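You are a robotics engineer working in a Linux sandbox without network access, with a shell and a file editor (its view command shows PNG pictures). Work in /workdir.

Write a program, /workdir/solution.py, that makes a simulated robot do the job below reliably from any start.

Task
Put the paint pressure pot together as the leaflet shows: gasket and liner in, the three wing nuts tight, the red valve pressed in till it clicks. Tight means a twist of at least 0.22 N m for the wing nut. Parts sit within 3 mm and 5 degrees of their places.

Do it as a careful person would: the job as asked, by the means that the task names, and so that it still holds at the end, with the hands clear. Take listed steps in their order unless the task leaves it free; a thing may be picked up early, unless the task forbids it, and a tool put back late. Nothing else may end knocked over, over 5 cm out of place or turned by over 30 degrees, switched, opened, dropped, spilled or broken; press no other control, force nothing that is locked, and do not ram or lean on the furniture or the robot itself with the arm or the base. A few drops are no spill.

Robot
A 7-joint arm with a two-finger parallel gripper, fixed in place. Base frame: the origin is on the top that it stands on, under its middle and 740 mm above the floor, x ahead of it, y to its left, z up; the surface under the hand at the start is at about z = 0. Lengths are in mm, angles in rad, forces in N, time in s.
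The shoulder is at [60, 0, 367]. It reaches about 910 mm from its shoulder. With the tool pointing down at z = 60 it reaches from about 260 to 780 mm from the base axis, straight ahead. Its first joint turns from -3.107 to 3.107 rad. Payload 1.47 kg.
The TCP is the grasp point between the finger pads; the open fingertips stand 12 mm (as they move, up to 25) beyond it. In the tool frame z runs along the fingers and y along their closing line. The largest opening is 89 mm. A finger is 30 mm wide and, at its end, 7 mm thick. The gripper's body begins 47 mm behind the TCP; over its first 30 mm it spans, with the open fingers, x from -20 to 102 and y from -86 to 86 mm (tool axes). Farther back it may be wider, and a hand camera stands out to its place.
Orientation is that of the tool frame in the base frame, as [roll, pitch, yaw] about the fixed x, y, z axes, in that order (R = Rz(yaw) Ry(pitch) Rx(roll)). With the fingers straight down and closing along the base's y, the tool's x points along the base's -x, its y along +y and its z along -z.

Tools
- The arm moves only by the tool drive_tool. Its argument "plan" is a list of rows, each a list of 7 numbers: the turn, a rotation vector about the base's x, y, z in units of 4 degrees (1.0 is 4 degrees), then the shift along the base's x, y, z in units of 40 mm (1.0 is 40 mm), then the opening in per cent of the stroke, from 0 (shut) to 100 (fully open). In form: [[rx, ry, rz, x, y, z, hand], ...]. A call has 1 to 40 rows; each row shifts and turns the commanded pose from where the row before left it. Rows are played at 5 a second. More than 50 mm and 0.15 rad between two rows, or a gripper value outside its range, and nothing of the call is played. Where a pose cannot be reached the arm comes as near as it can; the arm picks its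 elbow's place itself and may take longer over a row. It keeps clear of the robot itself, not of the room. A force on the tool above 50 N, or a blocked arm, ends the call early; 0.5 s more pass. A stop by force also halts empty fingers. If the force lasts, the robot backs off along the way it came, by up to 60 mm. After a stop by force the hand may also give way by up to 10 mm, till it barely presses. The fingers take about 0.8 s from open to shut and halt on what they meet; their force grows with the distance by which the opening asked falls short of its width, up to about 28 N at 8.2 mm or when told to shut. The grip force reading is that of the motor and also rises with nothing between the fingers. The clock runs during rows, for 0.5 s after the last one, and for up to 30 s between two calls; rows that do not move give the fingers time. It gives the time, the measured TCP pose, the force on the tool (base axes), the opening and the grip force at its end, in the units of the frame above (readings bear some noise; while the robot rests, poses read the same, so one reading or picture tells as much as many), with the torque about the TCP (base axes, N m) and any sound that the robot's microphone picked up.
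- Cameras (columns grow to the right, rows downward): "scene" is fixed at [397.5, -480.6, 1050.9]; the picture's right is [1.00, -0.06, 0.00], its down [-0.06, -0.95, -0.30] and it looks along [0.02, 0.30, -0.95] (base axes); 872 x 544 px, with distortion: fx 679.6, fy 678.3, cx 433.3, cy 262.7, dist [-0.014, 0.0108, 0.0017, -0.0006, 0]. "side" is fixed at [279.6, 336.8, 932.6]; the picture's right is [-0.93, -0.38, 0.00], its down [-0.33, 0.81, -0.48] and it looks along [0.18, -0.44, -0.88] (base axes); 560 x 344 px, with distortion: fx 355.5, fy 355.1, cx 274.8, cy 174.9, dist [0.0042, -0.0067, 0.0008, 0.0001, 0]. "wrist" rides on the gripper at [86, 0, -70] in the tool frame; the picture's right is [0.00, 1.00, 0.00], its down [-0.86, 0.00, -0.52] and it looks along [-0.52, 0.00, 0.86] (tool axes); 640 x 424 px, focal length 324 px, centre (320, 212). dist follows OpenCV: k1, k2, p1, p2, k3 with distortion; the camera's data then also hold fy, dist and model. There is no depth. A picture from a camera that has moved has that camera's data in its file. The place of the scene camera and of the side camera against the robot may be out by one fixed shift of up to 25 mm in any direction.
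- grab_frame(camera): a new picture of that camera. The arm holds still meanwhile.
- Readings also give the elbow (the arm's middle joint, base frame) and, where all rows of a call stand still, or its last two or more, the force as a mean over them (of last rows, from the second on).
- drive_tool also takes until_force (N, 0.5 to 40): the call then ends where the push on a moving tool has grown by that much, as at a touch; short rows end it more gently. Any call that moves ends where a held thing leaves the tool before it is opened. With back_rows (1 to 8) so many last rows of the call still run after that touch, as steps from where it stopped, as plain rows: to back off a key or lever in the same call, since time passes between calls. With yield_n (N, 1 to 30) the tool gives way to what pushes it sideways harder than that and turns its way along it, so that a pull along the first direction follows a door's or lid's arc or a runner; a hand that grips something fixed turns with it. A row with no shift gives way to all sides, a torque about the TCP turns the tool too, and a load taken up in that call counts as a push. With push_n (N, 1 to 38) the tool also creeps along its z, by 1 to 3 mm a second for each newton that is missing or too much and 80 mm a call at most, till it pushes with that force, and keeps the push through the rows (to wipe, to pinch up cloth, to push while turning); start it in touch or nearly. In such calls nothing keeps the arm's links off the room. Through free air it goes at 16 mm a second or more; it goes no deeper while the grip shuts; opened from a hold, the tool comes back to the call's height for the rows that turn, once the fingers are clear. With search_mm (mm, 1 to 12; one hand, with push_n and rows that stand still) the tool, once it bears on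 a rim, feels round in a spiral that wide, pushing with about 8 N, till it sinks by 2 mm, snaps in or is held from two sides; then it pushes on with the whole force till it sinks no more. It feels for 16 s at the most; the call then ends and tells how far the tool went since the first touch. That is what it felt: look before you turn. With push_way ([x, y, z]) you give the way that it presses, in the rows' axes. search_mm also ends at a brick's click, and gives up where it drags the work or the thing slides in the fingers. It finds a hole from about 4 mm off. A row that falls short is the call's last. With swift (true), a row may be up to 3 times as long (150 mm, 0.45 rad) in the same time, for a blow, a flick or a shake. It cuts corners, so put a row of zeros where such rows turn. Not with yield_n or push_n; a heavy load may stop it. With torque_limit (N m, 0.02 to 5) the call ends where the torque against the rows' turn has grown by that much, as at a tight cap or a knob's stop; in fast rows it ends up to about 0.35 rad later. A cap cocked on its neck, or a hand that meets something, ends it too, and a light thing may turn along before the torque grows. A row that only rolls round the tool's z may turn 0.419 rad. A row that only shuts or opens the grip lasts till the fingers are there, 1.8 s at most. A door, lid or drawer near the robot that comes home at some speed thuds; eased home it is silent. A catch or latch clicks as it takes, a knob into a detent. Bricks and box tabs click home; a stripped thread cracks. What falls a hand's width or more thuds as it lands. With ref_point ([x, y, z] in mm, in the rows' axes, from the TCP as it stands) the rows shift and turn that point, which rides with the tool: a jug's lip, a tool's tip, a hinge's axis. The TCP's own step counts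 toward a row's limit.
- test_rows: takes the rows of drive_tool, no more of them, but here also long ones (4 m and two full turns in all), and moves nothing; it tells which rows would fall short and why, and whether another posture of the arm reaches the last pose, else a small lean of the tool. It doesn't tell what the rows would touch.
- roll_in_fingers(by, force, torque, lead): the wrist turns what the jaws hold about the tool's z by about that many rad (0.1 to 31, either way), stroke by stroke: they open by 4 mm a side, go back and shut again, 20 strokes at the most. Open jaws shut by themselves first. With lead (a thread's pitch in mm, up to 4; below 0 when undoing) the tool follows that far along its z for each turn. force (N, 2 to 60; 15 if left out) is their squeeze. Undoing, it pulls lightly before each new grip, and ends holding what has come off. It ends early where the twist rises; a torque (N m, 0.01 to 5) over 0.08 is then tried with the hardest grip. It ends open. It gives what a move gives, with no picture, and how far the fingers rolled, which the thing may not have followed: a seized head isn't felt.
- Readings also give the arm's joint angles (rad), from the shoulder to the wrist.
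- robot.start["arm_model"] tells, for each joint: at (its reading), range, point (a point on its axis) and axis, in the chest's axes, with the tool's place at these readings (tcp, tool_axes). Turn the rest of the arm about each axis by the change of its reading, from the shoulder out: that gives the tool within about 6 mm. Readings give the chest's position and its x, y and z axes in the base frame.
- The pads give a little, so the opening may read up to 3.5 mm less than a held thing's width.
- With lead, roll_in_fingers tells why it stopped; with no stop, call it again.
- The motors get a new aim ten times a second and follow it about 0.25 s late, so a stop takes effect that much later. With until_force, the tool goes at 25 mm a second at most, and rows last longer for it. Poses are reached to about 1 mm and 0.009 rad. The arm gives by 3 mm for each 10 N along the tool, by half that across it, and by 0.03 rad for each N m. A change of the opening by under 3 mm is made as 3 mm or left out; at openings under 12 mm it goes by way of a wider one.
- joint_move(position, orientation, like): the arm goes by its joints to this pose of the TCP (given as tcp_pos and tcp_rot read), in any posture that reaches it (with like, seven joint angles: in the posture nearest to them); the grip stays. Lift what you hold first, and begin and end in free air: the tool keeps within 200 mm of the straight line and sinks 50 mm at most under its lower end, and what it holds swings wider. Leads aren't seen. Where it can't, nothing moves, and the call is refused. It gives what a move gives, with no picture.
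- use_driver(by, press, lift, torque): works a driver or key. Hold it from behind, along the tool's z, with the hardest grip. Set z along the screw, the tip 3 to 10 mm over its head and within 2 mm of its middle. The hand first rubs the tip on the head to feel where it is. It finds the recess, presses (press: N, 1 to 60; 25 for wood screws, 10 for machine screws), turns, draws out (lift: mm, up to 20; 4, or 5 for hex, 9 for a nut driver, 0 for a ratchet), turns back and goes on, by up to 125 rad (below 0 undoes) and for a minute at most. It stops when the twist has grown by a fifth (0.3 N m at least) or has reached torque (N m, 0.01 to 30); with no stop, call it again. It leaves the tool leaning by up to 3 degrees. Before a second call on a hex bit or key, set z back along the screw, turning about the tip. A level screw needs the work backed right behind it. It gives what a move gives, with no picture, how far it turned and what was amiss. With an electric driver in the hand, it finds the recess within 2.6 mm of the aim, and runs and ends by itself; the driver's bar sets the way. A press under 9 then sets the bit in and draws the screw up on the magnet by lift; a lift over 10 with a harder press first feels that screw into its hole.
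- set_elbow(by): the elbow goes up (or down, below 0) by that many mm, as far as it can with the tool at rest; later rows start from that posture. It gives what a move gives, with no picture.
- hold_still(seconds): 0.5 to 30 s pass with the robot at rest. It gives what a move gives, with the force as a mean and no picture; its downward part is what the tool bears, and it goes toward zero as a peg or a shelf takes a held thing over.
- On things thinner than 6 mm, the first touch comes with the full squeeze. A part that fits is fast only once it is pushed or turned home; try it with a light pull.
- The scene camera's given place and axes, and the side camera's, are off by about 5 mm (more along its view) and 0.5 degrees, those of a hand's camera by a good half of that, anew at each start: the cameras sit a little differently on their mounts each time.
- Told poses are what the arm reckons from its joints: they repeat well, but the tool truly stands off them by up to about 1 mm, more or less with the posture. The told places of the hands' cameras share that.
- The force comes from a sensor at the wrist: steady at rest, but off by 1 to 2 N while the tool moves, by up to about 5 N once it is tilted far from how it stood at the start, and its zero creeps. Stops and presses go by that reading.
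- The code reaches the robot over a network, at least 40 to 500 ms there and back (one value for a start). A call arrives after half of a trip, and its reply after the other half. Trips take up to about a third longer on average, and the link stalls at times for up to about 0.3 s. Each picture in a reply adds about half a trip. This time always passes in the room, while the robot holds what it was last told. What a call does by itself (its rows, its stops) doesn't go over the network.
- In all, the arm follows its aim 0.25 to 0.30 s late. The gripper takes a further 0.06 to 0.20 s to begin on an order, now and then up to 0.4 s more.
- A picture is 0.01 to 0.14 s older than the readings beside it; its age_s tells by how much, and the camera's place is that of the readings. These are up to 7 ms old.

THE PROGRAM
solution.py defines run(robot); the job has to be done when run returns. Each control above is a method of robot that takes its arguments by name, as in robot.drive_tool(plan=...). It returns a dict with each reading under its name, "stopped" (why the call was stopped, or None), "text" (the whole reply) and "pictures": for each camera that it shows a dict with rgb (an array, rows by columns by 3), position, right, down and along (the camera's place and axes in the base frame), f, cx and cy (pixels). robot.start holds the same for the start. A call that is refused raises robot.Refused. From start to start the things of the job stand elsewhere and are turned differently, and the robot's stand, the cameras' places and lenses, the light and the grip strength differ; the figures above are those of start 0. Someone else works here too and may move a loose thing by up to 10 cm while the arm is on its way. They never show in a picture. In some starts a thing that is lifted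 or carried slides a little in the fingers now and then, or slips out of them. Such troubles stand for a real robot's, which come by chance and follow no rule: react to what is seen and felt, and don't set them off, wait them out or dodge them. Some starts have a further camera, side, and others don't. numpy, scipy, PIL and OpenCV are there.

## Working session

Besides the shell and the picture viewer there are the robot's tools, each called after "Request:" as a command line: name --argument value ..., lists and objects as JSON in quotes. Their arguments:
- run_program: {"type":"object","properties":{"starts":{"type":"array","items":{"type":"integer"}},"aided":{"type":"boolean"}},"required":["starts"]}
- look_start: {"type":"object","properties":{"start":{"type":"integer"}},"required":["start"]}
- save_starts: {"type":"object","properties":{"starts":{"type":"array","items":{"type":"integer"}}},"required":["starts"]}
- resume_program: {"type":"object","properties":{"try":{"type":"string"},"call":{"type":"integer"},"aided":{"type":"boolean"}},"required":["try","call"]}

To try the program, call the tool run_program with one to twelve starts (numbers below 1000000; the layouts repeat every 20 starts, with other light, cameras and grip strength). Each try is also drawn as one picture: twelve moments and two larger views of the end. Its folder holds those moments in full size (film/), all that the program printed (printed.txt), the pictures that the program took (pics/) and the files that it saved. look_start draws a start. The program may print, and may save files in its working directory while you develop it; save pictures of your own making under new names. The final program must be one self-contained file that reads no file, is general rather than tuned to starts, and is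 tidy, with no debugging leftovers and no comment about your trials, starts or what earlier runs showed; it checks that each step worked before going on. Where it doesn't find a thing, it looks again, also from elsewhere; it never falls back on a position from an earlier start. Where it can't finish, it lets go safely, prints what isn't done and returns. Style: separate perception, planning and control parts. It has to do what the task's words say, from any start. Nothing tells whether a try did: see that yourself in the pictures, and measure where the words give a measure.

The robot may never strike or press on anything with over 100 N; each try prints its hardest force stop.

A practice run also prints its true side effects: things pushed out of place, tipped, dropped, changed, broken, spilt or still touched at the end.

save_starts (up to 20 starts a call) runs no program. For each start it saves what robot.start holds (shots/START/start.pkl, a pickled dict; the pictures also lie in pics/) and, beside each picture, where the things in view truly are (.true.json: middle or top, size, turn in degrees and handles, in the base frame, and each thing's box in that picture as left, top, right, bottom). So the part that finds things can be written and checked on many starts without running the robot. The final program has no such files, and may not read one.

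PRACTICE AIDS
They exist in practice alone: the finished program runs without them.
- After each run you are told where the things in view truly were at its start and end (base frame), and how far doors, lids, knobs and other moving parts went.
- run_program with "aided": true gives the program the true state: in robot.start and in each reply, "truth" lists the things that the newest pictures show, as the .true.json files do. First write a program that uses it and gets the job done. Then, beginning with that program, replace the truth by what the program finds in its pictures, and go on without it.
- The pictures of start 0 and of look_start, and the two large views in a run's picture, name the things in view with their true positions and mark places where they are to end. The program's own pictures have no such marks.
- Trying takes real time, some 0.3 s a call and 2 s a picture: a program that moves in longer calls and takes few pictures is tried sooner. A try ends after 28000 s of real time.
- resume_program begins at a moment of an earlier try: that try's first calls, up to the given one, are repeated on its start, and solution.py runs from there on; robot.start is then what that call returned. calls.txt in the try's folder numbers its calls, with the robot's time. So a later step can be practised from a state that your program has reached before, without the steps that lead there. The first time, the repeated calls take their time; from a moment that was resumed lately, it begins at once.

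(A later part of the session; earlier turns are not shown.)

```bash
cd /workdir; ls; wc src/*.py; cat dev/build.sh; cat src/00_head.py src/10_shapes.py src/15_hand.py
```

```text
__pycache__
dev
pics
runs
shots
solution.py
src
start0
tmp
  122   428  3436 src/00_head.py
  263  1750 14111 src/10_shapes.py
   32   217  1519 src/15_hand.py
  375  2566 21660 src/20_see.py
  126   851  7096 src/25_bench.py
  400  3065 23821 src/30_plan.py
  118   541  5163 src/40_control.py
  406  1723 17626 src/50_job.py
 1842 11141 94432 total
cd /workdir; cat src/*.py > solution.py; [ "$1" = final ] || cat dev/shim.py >> solution.py; python3 -m py_compile solution.py && wc -l solution.py
"""Assembles the paint pressure pot: gasket, liner, lid, three wing nuts, relief valve.

The file has five parts: geometry and part models, perception, planning, control, and the job.
Lengths are in mm, angles in rad, forces in N; a pose is a 4 x 4 matrix in the base frame.
"""
import contextlib
import functools
import itertools
from dataclasses import dataclass

import cv2
import numpy as np
from scipy import ndimage
from scipy.spatial import ConvexHull, cKDTree
from scipy.spatial.transform import Rotation

# ======================================================================================
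# Geometry
# ======================================================================================

DEG = np.pi / 180
EX, EY, EZ = np.eye(3)


def unit(v):
    v = np.asarray(v, float)
    return v / np.maximum(np.linalg.norm(v, axis=-1, keepdims=True), 1e-9)


def norm(v):
    return np.linalg.norm(v, axis=-1)


def wrap(angle, period=2 * np.pi):
    return (angle + period / 2) % period - period / 2


def heading(angle):
    return np.array([np.cos(angle), np.sin(angle), 0.0])


def rot(vector):
    return cv2.Rodrigues(np.asarray(vector, float))[0]


def rotvec(matrix):
    return Rotation.from_matrix(matrix).as_rotvec()


def angle_between(a, b):
    return np.arccos(np.clip(np.sum(unit(a) * unit(b), axis=-1), -1, 1))


def swing(a, b):
    """The smallest rotation that turns direction a into direction b."""
    axis = np.cross(a, b)
    if norm(axis) < 1e-6:
        axis = np.cross(a, EX if abs(a[0]) < 0.9 else EY)
    return rot(unit(axis) * angle_between(a, b))


def pose(position=(0, 0, 0), rotation=(EX, EY, EZ)):
    matrix = np.zeros(np.broadcast_shapes(np.shape(position)[:-1], np.shape(rotation)[:-2]) + (4, 4))
    matrix[..., :3, 3], matrix[..., :3, :3], matrix[..., 3, 3] = position, rotation, 1
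    return matrix


def spin(angle):
    return pose(rotation=rot(EZ * angle))


def inverse(frame):
    return pose(-frame[:3, :3].T @ frame[:3, 3], frame[:3, :3].T)


def apply(frame, points):
    """Points given in a frame (or in each of several frames), as they lie in its parent."""
    origin = frame[:3, 3] if frame.ndim == 2 else frame[:, None, :3, 3]
    return np.asarray(points) @ frame[..., :3, :3].swapaxes(-1, -2) + origin


def shifted(frame, shift):
    return pose(frame[..., :3, 3] + shift, frame[..., :3, :3])


def turned(frame, rotation, pivot):
    """The frame after a rotation about a point, both given in the frame's parent."""
    return pose(pivot - rotation @ pivot, rotation) @ frame


def between(a, b, share):
    turn = rotvec(b[:3, :3] @ a[:3, :3].T)
    return pose(a[:3, 3] + share * (b[:3, 3] - a[:3, 3]), rot(share * turn) @ a[:3, :3])


def gap(a, b):
    """Distance and angle between two poses."""
    return norm(a[:3, 3] - b[:3, 3]), norm(rotvec(a[:3, :3] @ b[:3, :3].T))


def tilt(frame):
    return angle_between(frame[..., :3, 2], EZ)


def grid(*axes):
    return np.stack(np.meshgrid(*axes, indexing="ij"), -1).reshape(-1, len(axes))


def fractions(length, step):
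    count = max(1, int(round(length / step)))
    return (np.arange(count) + 0.5) / count


def spread(index, count):
    """So many entries, taken evenly from a list of indices."""
    return index[np.arange(count) * len(index) // count] if len(index) else np.zeros(count, int)


def thinned(points, cell):
    return points[np.unique(np.rint(points / cell), axis=0, return_index=True)[1]]


# ======================================================================================
# Models of the things on the bench
# ======================================================================================

MAT, WOOD, BLUE, RED, BRASS, GREY, BLACK, PRINT = range(8)
EDGE_SAMPLES, FACE_SAMPLES, RIM_SAMPLES = 80, 25, 25


def polygon_distance(corners, points):
    """Signed distance of plane points from a polygon, below 0 inside."""
    x, y = points[:, 0], points[:, 1]
    nearest, inside = np.full(len(x), np.inf, np.float32), np.zeros(len(x), bool)
    for (ax, ay), (bx, by) in zip(corners.tolist(), np.roll(corners, -1, 0).tolist()):
        dx, dy = bx - ax, by - ay
        t = np.clip(((x - ax) * dx + (y - ay) * dy) / (dx * dx + dy * dy), 0, 1)
        nearest = np.minimum(nearest, (x - ax - t * dx) ** 2 + (y - ay - t * dy) ** 2)
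        if dy:
            inside ^= ((ay > y) != (by > y)) & (x < ax + (y - ay) * dx / dy)
    return np.sqrt(nearest) * np.where(inside, -1, 1)


class Solid:
    """A plane outline (anticlockwise) swept into a body of one colour.

    edges() yields rows of point, tangent, the two faces' normals and whether they form a crease;
    faces() yields rows of point and normal.
    """

    def __init__(self, outline, colour, frame=None):
        self.outline, self.colour = np.array(outline, float), colour
        self.frame = np.eye(4) if frame is None else frame
        self.sides = np.roll(self.outline, -1, 0) - self.outline
        self.normals = unit(self.sides[:, ::-1] * [1, -1])
        self.creases = angle_between(self.normals, np.roll(self.normals, 1, 0)) > 50 * DEG


class Lathe(Solid):
    """An outline of (radius, height) turned about z."""

    def distance(self, points):
        past_axis = self.outline - np.outer(self.outline[:, 0] == 0, (20, 0))
        return polygon_distance(past_axis, np.c_[np.hypot(points[:, 0], points[:, 1]), points[:, 2]])

    @staticmethod
    def _at(pair, angle):
        return pair[0] * np.cos(angle), pair[0] * np.sin(angle), pair[1]

    def edges(self, step):
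        at, half = self._at, np.pi / 48
        for i, (corner, side, normal) in enumerate(zip(self.outline, self.sides, self.normals)):
            if corner[0] > 0:
                for a in 2 * np.pi * fractions(max(2 * np.pi * corner[0], 14 * step), step):
                    yield (*at(corner, a), -np.sin(a), np.cos(a), 0, *at(self.normals[i - 1], a), *at(normal, a),
                           self.creases[i])
            if side[1] and corner[0] + side[0] / 2 > 0:
                for t, a in itertools.product(fractions(norm(side), step), np.arange(48) * 2 * half):
                    yield (*at(corner + t * side, a), *at((-normal[1], normal[0]), a), *at(normal, a - half),
                           *at(normal, a + half), False)

    def faces(self, step):
        for corner, side, normal in zip(self.outline, self.sides, self.normals):
            for point in corner + np.outer(fractions(norm(side), step), side):
                if point[0] > 0:
                    for a in 2 * np.pi * fractions(2 * np.pi * point[0], step):
                        yield *self._at(point, a), *self._at(normal, a)


class Prism(Solid):
    """An outline of (x, z) drawn out evenly to both sides along y."""

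    def __init__(self, outline, width, colour, frame=None):
        super().__init__(outline, colour, frame)
        self.half = width / 2

    def distance(self, points):
        a, b = polygon_distance(self.outline, points[:, [0, 2]]), np.abs(points[:, 1]) - self.half
        return np.hypot(np.maximum(a, 0), np.maximum(b, 0)) + np.minimum(np.maximum(a, b), 0)

    def _across(self, step):
        return self.half * (2 * fractions(2 * self.half, step) - 1)

    def edges(self, step):
        for i, (corner, side, (nx, nz)) in enumerate(zip(self.outline, self.sides, self.normals)):
            mx, mz = self.normals[i - 1]
            for y in self._across(step):
                yield corner[0], y, corner[1], 0, 1, 0, mx, 0, mz, nx, 0, nz, self.creases[i]
            for (x, z), sign in itertools.product(corner + np.outer(fractions(norm(side), step), side), (-1, 1)):
                yield x, sign * self.half, z, -nz, 0, nx, nx, 0, nz, 0, sign, 0, True

    def faces(self, step):
        for corner, side, (nx, nz) in zip(self.outline, self.sides, self.normals):
            for t, y in itertools.product(fractions(norm(side), step), self._across(step)):
                yield corner[0] + t * side[0], y, corner[1] + t * side[1], nx, 0, nz
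        low, size = self.outline.min(0), np.ptp(self.outline, axis=0)
        flat = low + size * grid(fractions(size[0], step), fractions(size[1], step))
        for (x, z), sign in itertools.product(flat[polygon_distance(self.outline, flat) < 0], (-1, 1)):
            yield x, sign * self.half, z, 0, sign, 0


def tube(inner, outer, bottom, top, colour, frame=None):
    return Lathe([(inner, bottom), (outer, bottom), (outer, top), (inner, top)], colour, frame)


def block(x0, x1, width, bottom, top, colour, frame=None):
    return Prism([(x0, bottom), (x1, bottom), (x1, top), (x0, top)], width, colour, frame)


class Model:
    """A rigid thing: samples of its edges and faces, and a grid of distances from it.

    Its own z is its axis, and it looks the same after a turn by `period` about it (0: any turn).
    `tilts` are the angles of that axis from the vertical at which it may come to rest.
    """

    def __init__(self, name, solids, period, step, tilts=(), shiny=False):
        self.name, self.solids, self.step, self.shiny = name, solids, step, shiny
        self.period, self.tilts, self.colour = period * DEG, np.array(tilts) * DEG, solids[0].colour
        edges = np.vstack([self._placed(solid, solid.edges(step), 3) for solid in solids])
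        faces = [self._placed(solid, solid.faces(1.5 * step), 1) for solid in solids]
        self.points, self.tangents, self.left, self.right = (edges[:, i:i + 3] for i in (0, 3, 6, 9))
        self.crease = edges[:, 12] > 0
        self.skin, self.skin_normals = np.hsplit(np.vstack(faces), 2)
        self.skin_colours = np.concatenate([np.full(len(f), solid.colour) for f, solid in zip(faces, solids)])
        self.hull = thinned(np.vstack([self.points[self.crease], self.skin]), 2 * step)
        coloured = self.skin[self.skin_colours == self.colour]
        self.patch_middle, self.patch = coloured.mean(0), np.sqrt(coloured.var(0).sum())
        self.low, self.high = self.points.min(0), self.points.max(0)
        self.middle = EZ * (self.low[2] + self.high[2]) / 2
        self.radius = norm(self.points - self.middle).max()
        self.cell = 0.4 * step
        self.origin = self.low - 10 * self.cell
        axes = [np.arange(a, b + 10 * self.cell, self.cell) for a, b in zip(self.origin, self.high)]
        self.field = self._exact_distance(grid(*axes), solids).reshape([len(a) for a in axes])
        self._templates = {}

    @staticmethod
    def _exact_distance(points, solids):
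        each = (solid.distance(apply(inverse(solid.frame), points).astype(np.float32)) for solid in solids)
        return functools.reduce(np.minimum, each, np.full(len(points), np.inf)).astype(np.float32)

    def _placed(self, solid, rows, directions):
        """A solid's samples in the model's frame, less those buried in the other solids."""
        rows = np.array(list(rows), float)
        rows[:, :3] = apply(solid.frame, rows[:, :3])
        for i in range(3, 3 + 3 * directions, 3):
            rows[:, i:i + 3] = rows[:, i:i + 3] @ solid.frame[:3, :3].T
        return rows[self._exact_distance(rows[:, :3], [s for s in self.solids if s is not solid]) > -0.05]

    def distance(self, points):
        cells = (points - self.origin) / self.cell
        within = np.clip(cells, 0, np.array(self.field.shape) - 1)
        near = ndimage.map_coordinates(self.field, within.T, order=1)
        beyond = norm(cells - within) * self.cell
        return np.where(beyond > 0, np.sqrt(near ** 2 + beyond ** 2 + 18 * self.cell * beyond), near)

    def _hides(self, points, eye):
        """Whether the model stands between each of the points and the eye (all in its frame)."""
        starts = ((points - self.origin) / self.cell + 0.5).astype(np.float32).T
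        rays, hidden = unit(eye - points).astype(np.float32).T, np.zeros(len(points), bool)
        gone, live = np.full(len(points), 2, np.float32), np.arange(len(points))
        while len(live):
            cells = (starts[:, live] + gone[live] * rays[:, live]).astype(np.intp)
            room = self.field.ravel()[np.ravel_multi_index(cells, self.field.shape, mode="clip")] / self.cell
            hidden[live] = room < -0.2
            gone[live] += np.maximum(room, 1)
            live = live[(room >= -0.2) & (gone[live] < 2 * self.radius / self.cell)]
        return hidden

    def visible_edges(self, eye):
        sight = eye - self.points
        left, right = np.sum(sight * self.left, 1) > 0, np.sum(sight * self.right, 1) > 0
        index = np.flatnonzero((left != right) | (left & self.crease))
        lifted = self.points[index] + 0.7 * self.cell * unit(self.left[index] + self.right[index])
        return index[~self._hides(lifted, eye)]

    def visible_skin(self, eye):
        index = np.flatnonzero(np.sum(unit(eye - self.skin) * self.skin_normals, 1) > 0.4)
        return index[~self._hides(self.skin[index] + 0.7 * self.cell * self.skin_normals[index], eye)]

    def template(self, direction):
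        """Rows of point, tangent and colour as seen from about that direction: edges, faces, and a rim around."""
        if direction not in self._templates:
            eye = self.middle + unit(direction) * (250 + 2 * self.radius)
            edges, skin = spread(self.visible_edges(eye), EDGE_SAMPLES), spread(self.visible_skin(eye), FACE_SAMPLES)
            rays = unit(self.points[edges] - eye)
            aside = 0.2 * self.radius * unit(np.cross(rays, self.tangents[edges]))
            rim = np.vstack([self.points[edges] + aside, self.points[edges] - aside])
            behind = eye + unit(rim - eye) * (norm(eye - self.middle) + self.radius)
            rim = rim[spread(np.flatnonzero(~self._hides(behind, eye)), RIM_SAMPLES)]
            self._templates[direction] = np.vstack([
                np.c_[self.points[edges], self.tangents[edges], np.zeros(len(edges))],
                np.c_[self.skin[skin], self.skin_normals[skin], self.skin_colours[skin]],
                np.c_[rim, unit(rim), np.full(len(rim), self.colour)]]).astype(np.float32)
        return self._templates[direction]

    def rotations(self, tilts, step):
        """Rotations, about `step` apart, that give the axis these tilts."""
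        spins = self.period * fractions(self.period, step)
        return np.array([rot(heading(2 * np.pi * share) * angle) @ rot(EZ * turn) for angle in tilts
                         for share in fractions(2 * np.pi * np.sin(angle), step) for turn in spins])

    def resting(self, rotation):
        """The pose with this rotation that has the middle over the origin and the lowest point level with it."""
        x, y, _ = -rotation @ self.middle
        return pose((x, y, -(self.hull @ rotation[2]).min()), rotation)


@dataclass(eq=False)
class Thing:
    """A model at a pose, with the share (0 to 1) to which the pictures bore that out."""
    model: Model
    pose: np.ndarray
    support: float = 0.0

    @property
    def middle(self):
        return apply(self.pose, self.model.middle)

    @property
    def hull(self):
        return apply(self.pose, self.model.hull)

    def distance(self, points):
        return self.model.distance(apply(inverse(self.pose), points))


STUD_CIRCLE, STUD_TOP, LUG_HEIGHT, PITCH, BOARD_TOP = 58.0, 135.5, 21.9, 1.25, 8.0
SPOKES = [spin(angle * DEG) for angle in (90, 210, 330)]
STUDS = [spoke @ pose((STUD_CIRCLE, 0, 0)) for spoke in SPOKES]
WING = [(8.98, 0.3), (18.2, 11.7), (18.3, 19.6), (14.7, 21.8), (10.2, 20.7), (7.65, 12.6)]
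LID_STAND = pose((0, 38, 77.6))

POT = Model("pot", [
    Lathe([(0, 0), (70, 0), (70, 12.5), (36, 12.5), (36, 84), (49, 84), (49, 91.7), (31, 91.7), (31, 17), (0, 17)],
          BLUE),
    Lathe([(31, 91.7), (33.3, 91.7), (31.1, 95.8)], GREY),
    *(block(45, 66.7, 17.5, 85, 90.5, BLUE, spoke) for spoke in SPOKES),
    *(tube(0, 3.8, 90.5, STUD_TOP, GREY, stud) for stud in STUDS)], 120, 3.5)
GASKET = Model("gasket", [tube(33.9, 48, 0, 4.4, BLACK)], 0, 3, (10, 20, 30, 45))
LINER = Model("liner", [Lathe([(0, 0), (29.05, 0), (29.05, 90.5), (26.3, 90.5), (26.3, 3), (0, 3)], GREY)],
              0, 3, (12, 25, 80, 90, 100, 168, 180))
LID = Model("lid", [
    Lathe([(0, 18.8), (31.7, 18.8), (31.7, 0), (48, 0), (48, 5.9), (35, 5.9), (35, 18.9), (13, 23.5), (13, 38),
           (0, 38)], GREY),
    tube(5.5, 12.9, 38, 49.9, BRASS),
    tube(0, 3.45, -65, 18.8, GREY),
    *(block(33, 50, 11.7, 6, 16.6, GREY, spoke) for spoke in SPOKES),
    *(tube(4.4, 10.5, 0, LUG_HEIGHT, GREY, stud) for stud in STUDS)], 120, 3.5, range(15, 181, 15), shiny=True)
NUT = Model("wing nut", [tube(4, 9, 0, 12.8, GREY), Prism(WING, 3.5, GREY), Prism(WING, 3.5, GREY, spin(np.pi))],
            180, 1.5, (15, 30, 50, 70, 90, 110, 129), shiny=True)
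VALVE = Model("valve", [
    Lathe([(0, 23), (9.8, 23), (9.8, 37.5), (7.5, 39.8), (0, 39.8)], RED),
    Lathe([(0, 0), (3.46, 0), (3.46, 10.4), (8.9, 10.4), (8.9, 23), (0, 23)], BRASS)], 0, 1.5, (15, 45, 70, 90, 110))
LID_BOARD = Model("lid board", [
    block(-99.5, 99.5, 219, 0, 8, WOOD), block(-15, 15, 30, 8, 21, WOOD, pose((83, -5, 0))),
    tube(30.6, 42, -69.6, 0, GREY, LID_STAND)], 360, 5)
GASKET_BOARD = Model("gasket board", [
    block(-84.5, 84.5, 199, 0, 8, WOOD),
    *(block(x - 3.8, x + 3.8, 99.5, 8, 17, WOOD, pose((0, -45.7, 0))) for x in (-22, 22))], 360, 5)
LEAFLET = Model("leaflet", [Prism([(-97.2, 4.5), (70, 0), (54.8, 264.5)], 421, PRINT, spin(np.pi / 2))], 360, 12)
ROBOT_FOOT = Model("robot's foot", [
    block(-140, 130, 340, 55, 100, BLACK, pose((0, 40, 0))), tube(0, 130, 0, 55, GREY),
    tube(0, 63, 100, 300, GREY, pose((60, 0, 0)))], 360, 10)


# ---- the robot's hand, in the tool frame ----

STROKE, FINGER_WIDTH = 89.0, 31.0
CAMERA = pose((86, 0, -70), np.array([[0, 1, 0], [-0.8558, 0, -0.5173], [-0.5173, 0, 0.8558]]).T)


def fingertip(opening):
    """How far the fingertips stand beyond the TCP; the fingers ride on swinging links."""
    return np.sqrt(55 ** 2 - (opening / 2 - 9) ** 2) - 29.8


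def finger_boxes(opening):
    """Both fingers as boxes, each given by its ranges in x, y and z."""
    tip, pad, half = fingertip(opening), opening / 2, FINGER_WIDTH / 2
    return [((-half, half), sorted((side * pad, side * (pad + thickness))), (tip - rear, tip - front))
            for side in (-1, 1) for thickness, front, rear in ((7.5, 0, 17), (11.5, 17, 39), (20, 39, 50), (42, 50, 75))]


@functools.lru_cache(maxsize=None)
def hand_balls(opening):
    """Balls (rows of x, y, z and radius) that stand for the fingers, the gripper's body and the camera."""
    def filled(box, step, radius):
        return grid(*(np.linspace(low, high, int(np.ceil((high - low) / step)) + 1) for low, high in box), [radius])

    fingers = [filled(box, step, radius) - (0, 0, 1.5, 0) for box, (step, radius)
               in zip(finger_boxes(opening), itertools.cycle(((4.5, 1.5), (8, 2), (16, 3), (21, 5))))]
    return np.vstack([*fingers,
                      filled(((-10, 10), (-30, 30), (-70, -70)), 30, 24),
                      filled(((0, 0), (-22, 22), (-160, -105)), 60, 46),
                      filled(((50, 90), (-14, 14), (-84, -84)), 40, 32)])
```

```bash
cd /workdir; cat src/20_see.py src/25_bench.py
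```

```text
# ======================================================================================
# Perception
# ======================================================================================

DIRECTIONS = 8
FAINT, POSSIBLE, LIKELY, SURE, CERTAIN = 0.3, 0.42, 0.52, 0.62, 0.72
MAT_TINT = np.float32([-0.21, -0.12])
FREE = (30, 30, 30, 0.5, 0.5, 0.5)
LEVEL = (30, 30, 0.05, 1e-4, 1e-4, 0.5)
UPRIGHT = (30, 30, 30, 1e-4, 1e-4, 0.5)
IN_FINGERS = (3, 0.3, 2, 0.02, 0.1, 0.1)
BY_ITS_WALL = (3, 0.6, 5, 0.1, 0.1, 0.1)
BENCH = ((20, 960), (-800, 700))
LOW_LIFTS, HIGH_LIFTS = (0, 9, 18), (92, 101, 110, 119, 128)
STRAY, MAT_CELL = 140, 10


class Camera:
    """What is learnt about the hand camera: the error of its told place, and the mat's colour in it."""

    def __init__(self):
        self.error, self.mat = np.eye(4), None

    def learn_mat(self, views):
        tints = np.vstack([view.tint[::4, ::4].reshape(-1, 2) for view in views])
        self.mat = np.median(tints[(tints[:, 0] < -0.08) & (tints[:, 1] < 0.05)], 0)


class View:
    """One picture of the hand camera."""

    def __init__(self, picture, camera, tool, opening):
        axes = Rotation.from_matrix(np.c_[picture["right"], picture["down"], picture["along"]]).as_matrix()
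        self.told, self.camera, self.tool, self.opening = pose(picture["position"], axes), camera, tool, opening
        self.focal, self.centre = picture["f"], np.array([picture["cx"], picture["cy"]]) - 0.5
        self.image = cv2.GaussianBlur(picture["rgb"].astype(np.float32), (0, 0), 0.7)
        self.size = np.array(self.image.shape[1::-1])

    @property
    def frame(self):
        return self.told @ self.camera.error

    @property
    def eye(self):
        return self.frame[:3, 3]

    @property
    def tint(self):
        """Red and blue against green, as logarithms."""
        logs = np.log(self.image + 8)
        return logs[..., ::2] - logs[..., 1:2]

    def project(self, points):
        local = apply(inverse(self.frame), points)
        depth = np.maximum(local[..., 2], 10)
        return local[..., :2] * (self.focal / depth)[..., None] + self.centre, depth

    def shows(self, point, radius=0):
        pixel, depth = self.project(point)
        return depth > radius + 10 and np.all(np.abs(pixel - self.centre) < self.size / 2 + radius * self.focal / depth)

    def colours(self):
        """For each colour, the pixels that may be of it."""
        red, blue = np.moveaxis(self.tint - self.camera.mat + MAT_TINT, -1, 0)
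        light = self.image[..., 1]
        neutral = (np.abs(red + 0.025) < 0.1) & (np.abs(blue + 0.02) < 0.1)
        kinds = {MAT: np.hypot(red - MAT_TINT[0], blue - MAT_TINT[1]) < 0.07,
                 WOOD: (np.abs(red - 0.24) < 0.14) & (np.abs(blue + 0.4) < 0.26),
                 BLUE: (red < -0.05) & (blue > 0.04),
                 RED: (red > 0.3) & (red + blue > 0.2),
                 BRASS: (red < 0.7) & (blue < -0.35 - np.maximum(red, 0)),
                 GREY: neutral | (light > 240),
                 BLACK: neutral & (light < 0.9 * np.median(light[::4, ::4]))}
        inked = (cv2.morphologyEx(light, cv2.MORPH_BLACKHAT, np.ones((7, 7))) > 0.15 * light + 5).astype(np.float32)
        kinds[PRINT] = (kinds[GREY] | kinds[BLUE]) & (cv2.blur(inked, (41, 41)) > 0.02)
        return np.dstack([kinds[colour] for colour in sorted(kinds)])

    def misfit(self):
        """Per pixel, the distance (quarter pixels) from an edge of each direction, then 0 or 255 for each colour."""
        dx, dy = (cv2.Sobel(self.image, -1, *order, scale=1 / 8) for order in ((1, 0), (0, 1)))
        xx, yy, xy = (cv2.GaussianBlur((a * b).sum(-1), (3, 3), 0.6) for a, b in ((dx, dx), (dy, dy), (dx, dy)))
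        strength, across = np.sqrt(np.hypot(xx - yy, 2 * xy)), np.arctan2(2 * xy, xx - yy) / 2
        floor = 1.2 + 2.5 * np.median(strength[::3, ::3])
        ridge = cv2.Canny(*((32 * strength * part(across)).astype(np.int16) for part in (np.cos, np.sin)),
                          32 * floor, 48 * floor, L2gradient=True) > 0
        strength, across = strength[ridge], across[ridge]
        planes, cross = [], cv2.getStructuringElement(cv2.MORPH_CROSS, (3, 3))
        for i in range(DIRECTIONS):
            off = np.abs(wrap(across - i * np.pi / DIRECTIONS, np.pi))
            plane = np.full(ridge.shape, 255, np.uint8)
            plane[ridge] = np.where(off < 22 * DEG, np.clip(6 - 2 * strength / floor, 0, 4), 255)
            for _ in range(24):
                plane = cv2.min(plane, cv2.min(cv2.add(cv2.erode(plane, cross), 4), cv2.add(cv2.erode(plane, None), 6)))
            planes.append(plane)
        return np.dstack(planes + [np.where(self.colours, 0, 255).astype(np.uint8)])

    def cover(self, things):
        """Per pixel, the depth behind which these things or the fingers hide whatever is there."""
        depths = np.full(self.size[::-1], 1e6, np.float32)
        for thing in things:
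            skin = apply(thing.pose, thing.model.skin)
            pixels, depth = self.project(skin[(skin[:, 2] > 10) | (thing.model.skin_colours != WOOD)])
            inside = np.all((pixels >= 0) & (pixels <= self.size - 1), 1) & (depth > 40)
            if inside.any():
                dots, (x, y) = np.full_like(depths, 1e6), np.rint(pixels[inside]).astype(int).T
                np.minimum.at(dots, (y, x), depth[inside] + 2 * thing.model.step)
                width = int(0.75 * thing.model.step * self.focal / np.percentile(depth[inside], 10) + 1)
                depths = np.minimum(depths, cv2.erode(dots, np.ones((2 * width + 1,) * 2, np.uint8)))
        for box in finger_boxes(self.opening):
            corners = grid(*box)
            for part in (corners, corners[4:]):
                pixels, depth = self.project(apply(self.tool, part))
                mask = cv2.fillConvexPoly(np.zeros(depths.shape, np.uint8), cv2.convexHull(pixels.astype(np.int32)), 1)
                np.minimum(depths, depth.max(), out=depths, where=cv2.dilate(mask, None, iterations=3) > 0)
        return depths

    def depths_of_level(self, height):
        """Per pixel, the depth at which its ray comes down to that height."""
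        x, y = ((np.arange(size) - centre) / self.focal for size, centre in zip(self.size, self.centre))
        right, down, along, above = self.frame[2]
        return (height - above) / np.minimum(right * x + down * y[:, None] + along, -0.01)

    def unhidden(self, cover, pixels, depth):
        x, y = np.moveaxis(np.clip(np.rint(pixels), 0, self.size - 1).astype(int), -1, 0)
        return np.all((pixels > 3) & (pixels < self.size - 4), -1) & (depth < cover[y, x])

    def normals(self, points, tangents):
        along = unit(self.project(points + 0.1 * tangents)[0] - self.project(points)[0])
        return along[..., ::-1] * [1, -1]

    def nearest_edges(self, pixels, normals, reach):
        """How far along each normal the likeliest edge lies, and a weight for it."""
        steps, profile = np.arange(-reach - 1, reach + 1.01, 0.5), 0
        line = (pixels[:, None] + steps[:, None] * normals[:, None]).astype(np.float32)
        for aside in (-0.7, 0.7):
            beside = line + (aside * normals[:, None, ::-1] * [1, -1]).astype(np.float32)
            profile = profile + cv2.remap(self.image, beside, None, cv2.INTER_CUBIC, borderMode=cv2.BORDER_REPLICATE)
        slope, steps = norm(profile[:, 2:] - profile[:, :-2]) / 2, steps[2:-2]
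        before, here, after = slope[:, :-2], slope[:, 1:-1], slope[:, 2:]
        merit = ((here >= before) & (here > after) & (here > 4)) * np.sqrt(here) * np.exp(-1.5 * (steps / reach) ** 2)
        best = np.arange(len(pixels)), merit.argmax(1)
        before, here, after = before[best], here[best], after[best]
        offsets = steps[best[1]] + 0.25 * (before - after) / np.minimum(before - 2 * here + after, -1e-6)
        return offsets * (merit[best] > 0), np.minimum(1, here / 15) * (merit[best] > 0)


def around(point, span):
    """A square region, as ranges of x and y."""
    return [(centre - span, centre + span) for centre in point[:2]]


def direction_planes(normals):
    return np.rint(np.arctan2(normals[..., 1], normals[..., 0]) * DIRECTIONS / np.pi).astype(int) % DIRECTIONS


class Finder:
    """Fits models to a set of views in which some other things are already known."""

    def __init__(self, views, known):
        self.views, self.known = [(view, view.cover(known)) for view in views], known

    def _showing(self, model, middle):
        return [(view, cover) for view, cover in self.views if view.shows(middle, model.radius / 3)]

    @staticmethod
    def _edges(model, frame, view, cover):
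        index = model.visible_edges(apply(inverse(frame), view.eye))
        return index[view.unhidden(cover, *view.project(apply(frame, model.points[index])))]

    @staticmethod
    def _true_coloured(model, frame, view, normals):
        """Which faces show their own colour, rather than mirror the bench."""
        sight, normals = unit(apply(frame, model.middle) - view.eye), normals @ frame[:3, :3].T
        facing = normals @ sight
        return (facing < 0) & (sight[2] - 2 * facing * normals[:, 2] > -0.2) | (not model.shiny)

    def support(self, model, frame):
        """The share of the model's edges and colours that the views bear out at this pose."""
        found, sought = np.zeros(2), np.array([10.0, 2.0])
        for view, cover in self._showing(model, apply(frame, model.middle)):
            index = self._edges(model, frame, view, cover)
            points = apply(frame, model.points[index])
            x, y = np.rint(view.project(points)[0]).astype(int).T
            planes = direction_planes(view.normals(points, model.tangents[index] @ frame[:3, :3].T))
            edges = np.clip(1.5 - view.misfit[y, x, planes] / 8, 0, 1)
            left, right = (self._true_coloured(model, frame, view, side[index]) for side in (model.left, model.right))
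            weights = np.where(left | right, 1, 0.3)
            index = model.visible_skin(apply(inverse(frame), view.eye))
            index = index[self._true_coloured(model, frame, view, model.skin_normals[index])]
            pixels, depth = view.project(apply(frame, model.skin[index]))
            seen = view.unhidden(cover, pixels, depth)
            x, y = np.rint(pixels[seen]).astype(int).T
            colours = view.colours[y, x, model.skin_colours[index[seen]]]
            found += edges @ weights, colours.sum()
            sought += weights.sum(), len(colours)
        edges, colours = found / sought
        return edges * min(1.0, 0.4 + colours)

    def refine(self, model, start, reach, slack=FREE, axes=(EX, EY, EZ), calibrate=False):
        """Draws the model's edges onto the pictures' from up to `reach` mm off.

        `slack` is how far the pose may shift along the axes and turn about them. With `calibrate`, the camera's
        error is fitted too.
        """
        frame, views = start, self._showing(model, apply(start, model.middle))
        spreads, axes = np.r_[slack, np.repeat([4, 0.008], 3) * (1 if calibrate else 1e-5)], np.kron(np.eye(4), axes)
        stiffness = axes.T @ np.diag(4 / spreads ** 2) @ axes
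        for turn, share in enumerate((1, 1, 0.7, 0.5, 0.3, 0.15, 0, 0)):
            if turn % 3 == 0:
                samples = [self._edges(model, frame, view, cover) for view, cover in views]
            rows = [self._equations(model, frame, view, index, share * reach)
                    for (view, _), index in zip(views, samples) if len(index)]
            if not rows:
                return Thing(model, start)
            rows, camera, middle = np.vstack(rows), views[0][0].camera, apply(frame, model.middle)
            jacobian, (offsets, weights, scales), change = rows[:, :12], rows[:, 12:].T, np.zeros(12)
            strayed = np.r_[middle - apply(start, model.middle), rotvec(frame[:3, :3] @ start[:3, :3].T),
                            calibrate * camera.error[:3, 3], calibrate * rotvec(camera.error[:3, :3])]
            for _ in range(4):
                weighted = jacobian.T * weights / (1 + ((offsets - jacobian @ change) / scales) ** 2)
                change = np.linalg.solve(weighted @ jacobian + stiffness, weighted @ offsets - stiffness @ strayed)
            frame = shifted(turned(frame, rot(change[3:6]), middle), change[:3])
            if calibrate:
                camera.error = camera.error @ pose(change[6:9], rot(change[9:]))
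        return Thing(model, frame, self.support(model, frame))

    @staticmethod
    def _equations(model, frame, view, index, reach):
        """Per edge sample: its motion across the edge with the pose and with the camera, offset, weight, scale."""
        points = apply(frame, model.points[index])
        pixels, depth = view.project(points)
        normals = view.normals(points, model.tangents[index] @ frame[:3, :3].T)
        reach = np.clip(np.rint(reach * view.focal / depth.mean()), 2, 16)
        offsets, weights = view.nearest_edges(pixels, normals, reach)
        local = apply(inverse(view.frame), points)
        pull = np.c_[normals, -np.sum(normals * local[:, :2], 1) / depth] * (view.focal / depth)[:, None]
        shift = pull @ view.frame[:3, :3].T
        return np.c_[shift, np.cross(points - apply(frame, model.middle), shift), -pull, -np.cross(local, pull),
                     offsets, weights, np.full(len(index), reach / 4)]

    def _colour_peaks(self, model, region, height, count):
        """The places in a region (x and y ranges) where the views agree on a patch of the model's colour."""
        axes = [np.arange(low, high, model.patch / 4) for low, high in region]
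        places = grid(*axes, [height])
        total, weight = np.zeros(len(places)), np.full(len(places), 0.5)
        for view, cover in self.views:
            pixels, depth = view.project(places)
            seen = np.flatnonzero(np.all((pixels > 0) & (pixels < view.size), 1))
            free, shares = cover > view.depths_of_level(height), []
            sums = cv2.integral(np.dstack([view.colours[..., model.colour] & free, free]).astype(np.uint8))
            for scale in (1.1, 2.4):
                half = (scale * model.patch * view.focal / depth[seen])[:, None]
                (x0, y0), (x1, y1) = (np.clip(pixels[seen] + 1 + d, 0, view.size).astype(int).T for d in (-half, half))
                shares.append((sums[y1, x1] - sums[y0, x1] - sums[y1, x0] + sums[y0, x0]) / (2 * half) ** 2)
            (inner, open_inner), (outer, open_outer) = shares[0].T, shares[1].T
            excess = inner / (open_inner + 0.05) - 1.5 * outer / (open_outer + 0.05)
            total[seen] += open_inner * np.sqrt(np.maximum(excess, 0))
            weight[seen] += open_inner
        merit = (total / weight).reshape(len(axes[0]), -1)
        peaks = np.flatnonzero((merit == ndimage.maximum_filter(merit, 9)) & (merit > 0.08))
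        return places[peaks[np.argsort(-merit.ravel()[peaks])][:count]] * [1, 1, 0]

    def evidence(self, model, frames, shifts, tolerance):
        """How strongly the views speak for each of the poses (columns) under each of the shifts (rows)."""
        total, middles = np.zeros((len(shifts), len(frames))), frames[:, :3] @ np.r_[model.middle, 1]
        middle, axes = middles.mean(0), frames[:, :3, :3].transpose(0, 2, 1)
        for view, cover in self._showing(model, middle):
            directions = np.rint(4 * unit(np.einsum("nij,nj->ni", axes, view.eye - middles))).astype(int)
            samples = np.array([model.template(tuple(d)) for d in directions.tolist()])
            points = samples[..., :3] @ axes + frames[:, None, :3, 3]
            planes = direction_planes(view.normals(points, samples[..., 3:6] @ axes))
            planes[:, EDGE_SAMPLES:] = DIRECTIONS + samples[:, EDGE_SAMPLES:, 6]
            pixel, depth = view.project(middle)
            pixels = np.clip(np.rint(view.project(points)[0]), -200, view.size + 200).astype(int)
            moves = np.clip(np.rint(view.project(middle + shifts)[0] - pixel), -200, 200).astype(int)
            low, high = pixels.min((0, 1)) + moves.min(0), pixels.max((0, 1)) + moves.max(0) + 1
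            (x0, y0), (x1, y1) = np.clip(low, 0, view.size), np.clip(high, 0, view.size)
            if x0 == x1 or y0 == y1:
                continue
            worth = 100 * np.clip(1 - np.arange(256) / 4 / min(1.5 + tolerance * view.focal / depth, 24), 0, 1) - 25
            table = np.zeros((*(high - low)[::-1], view.misfit.shape[2]), np.int8)
            table[y0 - low[1]:y1 - low[1], x0 - low[0]:x1 - low[0]] = (
                cv2.LUT(view.misfit[y0:y1, x0:x1], worth.astype(np.int8)) * (cover[y0:y1, x0:x1, None] > depth))
            strides = np.array([1, table.shape[1]]) * table.shape[2]
            index = (pixels - low) @ strides + planes
            for row, move in zip(total, moves @ strides):
                found = table.take(index + move)
                row += found[:, :-RIM_SAMPLES].sum(1, dtype=np.int16) - found[:, -RIM_SAMPLES:].sum(1, dtype=np.int16)
        return total

    def _guesses(self, model, frames, span, lifts, count):
        """The best few unlike poses among these, each tried at the lifts and shifted sideways by up to `span`."""
        aside = np.linspace(-span, span, 13)
        frames, shifts = shifted(frames, EZ * np.mean(lifts)), grid(aside, aside, lifts - np.mean(lifts))
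        evidence, guesses = self.evidence(model, frames, shifts, span / 4), []
        evidence = np.c_[evidence.max(0), shifts[evidence.argmax(0)]]
        frames[:, :3, 3] += evidence[:, 1:]
        while len(frames) and len(guesses) < count:
            best = evidence[:, 0].argmax()
            guesses.append((evidence[best, 0], frames[best]))
            unlike = mismatch(model, frames, frames[best]) > 0.35 * model.radius
            frames, evidence = frames[unlike], evidence[unlike]
        return guesses

    def find(self, model, region, lifts=(0,), tilts=(0,), peaks=0, wanted=1):
        """Distinct fits of the model in a region, the best first; its lowest point is at about one of the lifts.

        It is sought at so many patches of its colour, or with no number given, all over the region.
        """
        resting = np.array([model.resting(r) for r in model.rotations(tilts, (10 if len(tilts) == 1 else 17) * DEG)])
        if peaks:
            height = np.median(lifts) + np.median(resting[:, 2] @ np.r_[model.patch_middle, 1])
            regions = [around(peak, 0.5 * model.radius) for peak in self._colour_peaks(model, region, height, peaks)]
        else:
            regions = [region]
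        tile, guesses = min(model.radius, 160), []
        for area in regions:
            places = grid(*(low + (high - low) * fractions(high - low, tile) for low, high in area), [0])
            local = [guess for place in places for guess in self._guesses(model, pose(place) @ resting, 0.6 * tile, lifts, 6)]
            local.sort(key=lambda guess: -guess[0])
            guesses += [(evidence * 0.9 ** rank, frame) for rank, (evidence, frame) in enumerate(local)]
        fits, slack = [], FREE if len(model.tilts) else LEVEL
        for _, guess in sorted(guesses, key=lambda guess: -guess[0])[:8 * wanted]:
            middle, sure = apply(guess, model.middle), [fit for fit in fits if fit.support > SURE]
            if len(sure) < wanted and all(norm(middle - fit.middle) > model.radius for fit in sure):
                nearby = pose(middle * [1, 1, 0]) @ resting
                nearby = nearby[turn_between(model, nearby, guess) < 22 * DEG]
                (_, guess), = self._guesses(model, nearby, 0.25 * tile, lifts, 1)
                fit = self.refine(model, guess, tile / 7, slack)
                fits += [] if self._clashes(fit) else [fit]
        return distinct(fits)

    def polish(self, fit):
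        """A last, fine fit; it is taken as upright where the views bear that out about as well."""
        fit = self.refine(fit.model, fit.pose, 1)
        if tilt(fit.pose) > 35 * DEG:
            return fit
        upright = self.refine(fit.model, turned(fit.pose, swing(fit.pose[:3, 2], EZ), fit.middle), 2, UPRIGHT)
        return upright if tilt(fit.pose) * fit.model.radius < 1 or upright.support > fit.support - 0.01 else fit

    def _clashes(self, fit):
        core = apply(fit.pose, fit.model.skin - 0.5 * fit.model.step * fit.model.skin_normals)
        return any(np.mean(thing.distance(core) < 0) > 0.3 for thing in self.known)


def credit(fit):
    """Support, less a little for tilt: of two poses that look alike, the upright one is likelier."""
    return fit.support - 0.03 * tilt(fit.pose)


def best_of(fits):
    return max(fits, key=credit)


def distinct(fits):
    """The fits, best first, less those that overlap a better one."""
    fits = sorted(fits, key=credit, reverse=True)
    return [fit for i, fit in enumerate(fits) if all(norm(fit.middle - f.middle) > fit.model.radius for f in fits[:i])]


def turn_between(model, frames, frame):
    """The angle between each of some poses and another one, given the model's symmetry."""
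    r = frame[:3, :3].T @ frames[..., :3, :3]
    twist = np.arctan2(r[..., 1, 0] - r[..., 0, 1], r[..., 0, 0] + r[..., 1, 1])
    return np.hypot(np.arccos(np.clip(r[..., 2, 2], -1, 1)), wrap(twist, model.period) if model.period else 0)


def mismatch(model, frames, frame):
    """About how far the model's outline at each of some poses lies from that at another one."""
    shift = norm((frames - frame) @ np.r_[model.middle, 1])
    return np.hypot(shift, 0.7 * model.radius * turn_between(model, frames, frame))


def aligned(frame, other, period):
    """A frame turned about its own z, by whole periods or (period 0) freely, to come nearest to another."""
    r = frame[:3, :3].T @ other[:3, :3]
    twist = np.arctan2(r[1, 0] - r[0, 1], r[0, 0] + r[1, 1])
    return frame @ spin(twist - wrap(twist, period) if period else twist)


def see_in_hand(view, model, held):
    """The fit, in the tool frame, of a part that the fingers are thought to hold at that pose."""
    finder, axes, expected = Finder([view], []), view.tool[:3, :3].T, view.tool @ held
    slack, sags = (BY_ITS_WALL, range(-21, 22, 7)) if model is GASKET else (IN_FINGERS, [0])
    fits = [finder.refine(model, expected, 1.5, slack, axes)]
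    if fits[0].support < CERTAIN:
        pads, turns = EZ * (fingertip(view.opening) - 10), grid(sags, range(-30, 31, 5), [0]) * DEG
        starts = view.tool @ [turned(held, rot(turn), pads) for turn in turns]
        shifts = grid(np.arange(-10, 11), [0], np.arange(-6, 13, 3)) @ axes
        evidence = finder.evidence(model, starts, shifts, 1.5)
        for column in {len(starts) // 2, *np.argsort(-evidence.max(0))[:4]}:
            start = shifted(starts[column], shifts[evidence[:, column].argmax()])
            fits.append(finder.refine(model, start, 2.5, slack, axes))
    fit = max(fits, key=lambda fit: fit.support - 0.45 * mismatch(model, fit.pose, expected) / model.radius)
    fit = finder.refine(model, fit.pose, 1, slack, axes) if model is GASKET else fit
    return Thing(model, inverse(view.tool) @ fit.pose, fit.support)


class Bench:
    """What is known of the bench: its bare mat, the fixtures, the pot, the parts on it and the loose ones."""

    def __init__(self):
        self.mat, self.pot = None, None
        self.fixtures, self.fitted, self.loose = [Thing(ROBOT_FOOT, pose(), 1)], [], []

    def things(self, *left_out):
        everything = (*self.fixtures, self.pot, *self.fitted, *self.loose)
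        return [thing for thing in everything if thing and thing.support > POSSIBLE and thing not in left_out]

    def forget(self, thing):
        self.loose = [other for other in self.loose if other is not thing]

    def map_mat(self, views):
        """Notes the places where most views that show them show bare mat."""
        places = grid(*(np.arange(low, high, MAT_CELL) for low, high in BENCH), [0])
        votes = np.zeros(len(places))
        for view in views:
            pixels, depth = view.project(places)
            seen = view.unhidden(view.cover([]), pixels, depth)
            x, y = np.rint(pixels[seen]).astype(int).T
            votes[seen] += cv2.blur(view.colours[..., MAT].astype(np.float32), (7, 7))[y, x] - 0.5
        bare = (votes > 0).reshape(len(np.unique(places[:, 0])), -1)
        self.mat = places[ndimage.binary_opening(bare, np.ones((5, 5))).ravel()]

    def seek(self, model, views, region=BENCH, wanted=1, left_out=()):
        """Fits of a model in a region of the bench, the best first: upright if that will do, else at any tilt."""
        finder = Finder(views, self.things(*left_out))
        if not len(model.tilts):
            return finder.find(model, region, peaks=3)
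        fits = []
        for tilts in ([0], [0, *model.tilts]):
            if sum(fit.support > SURE for fit in fits) < wanted:
                fits = distinct(fits + finder.find(model, region, LOW_LIFTS, tilts, 12 if model is NUT else 4, wanted))
        return fits

    def note_loose(self, model, views, wanted=1):
        fits = self.seek(model, views, wanted=wanted)
        self.loose += [fit for fit in fits[:wanted + 1] if fit.support > FAINT]

    def note_on_pot(self, model, views):
        """Looks for a part that has fallen onto the pot or its foot."""
        finder = Finder(views, self.things())
        fits = self.seek(model, views, around(self.pot.middle, STRAY))
        if not any(fit.support > LIKELY for fit in fits):
            fits += finder.find(model, around(self.pot.middle, 55), HIGH_LIFTS, [0, *model.tilts])
        self.loose += [fit for fit in distinct(fits)[:2] if fit.support > POSSIBLE]

    def calibrate(self, views):
        """Fits the pot and the camera's error together."""
        finder = Finder(views, [])
        for reach in (8, 3):
            self.pot = finder.refine(POT, self.pot.pose, reach, LEVEL, calibrate=True)

    def place_pot(self, views, search=False):
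        """Follows the pot, with all that is on it, in new views; False if they do not show it."""
        pot = self.pot
        fit = Finder(views, self.things(pot)).refine(POT, pot.pose, 3, LEVEL)
        if search and fit.support < SURE:
            fit = best_of([fit, *self.seek(POT, views, around(fit.middle, 2 * STRAY), left_out=(pot, *self.fitted))])
        if fit.support > (FAINT if search else LIKELY):
            before, pot.pose = pot.pose, aligned(fit.pose, pot.pose, POT.period)
            for thing in self.fitted:
                thing.pose = pot.pose @ inverse(before) @ thing.pose
        return fit.support > LIKELY

    def place(self, thing, views):
        """Fits a part, and the things beside it, to close views; it is sought farther off if it has gone."""
        for other in self.fixtures[1:] + self.loose:
            if other is not thing and other.distance(thing.middle[None])[0] < thing.model.radius + 40:
                slack = FREE if len(other.model.tilts) else LEVEL
                fit = Finder(views, self.things(other)).refine(other.model, other.pose, 3, slack)
                if fit.support > LIKELY or other in self.loose:
                    other.pose, other.support = fit.pose, fit.support
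        model, finder = thing.model, Finder(views, self.things(thing))
        lifts = thing.hull[:, 2].min() + np.array([-6, 0, 6])
        fit = finder.refine(model, thing.pose, 3)
        for tilts in ([0], [0, *model.tilts]):
            if fit.support < CERTAIN:
                fit = best_of([fit, *finder.find(model, around(thing.middle, 1), lifts, tilts)])
        if fit.support < SURE:
            strays = self.seek(model, views, around(thing.middle, STRAY), left_out=(thing,))
            fit = best_of([fit, *(stray for stray in strays if stray.support > POSSIBLE)])
        fit = finder.polish(fit)
        thing.pose, thing.support = self.grounded(fit), fit.support
        self.loose = [other for other in self.loose
                      if other is thing or other.support > LIKELY or norm(other.middle - thing.middle) > model.radius]

    def grounded(self, fit):
        """The pose of a fit, raised if it seems to be sunk into the mat or the top of a board."""
        low = fit.hull[fit.hull[:, 2].argmin()]
        boards = any(thing.distance(np.array([[*low[:2], BOARD_TOP / 2]]))[0] < -2 for thing in self.fixtures)
        sunk = BOARD_TOP * (boards and low[2] > BOARD_TOP / 2) - low[2]
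        return shifted(fit.pose, EZ * np.clip(sunk, 0, 3))

    def still_there(self, thing, view):
        fit = Finder([view], self.things(thing)).refine(thing.model, thing.pose, 1.5, LEVEL)
        return fit.support > POSSIBLE and norm(fit.middle - thing.middle) < 2
```

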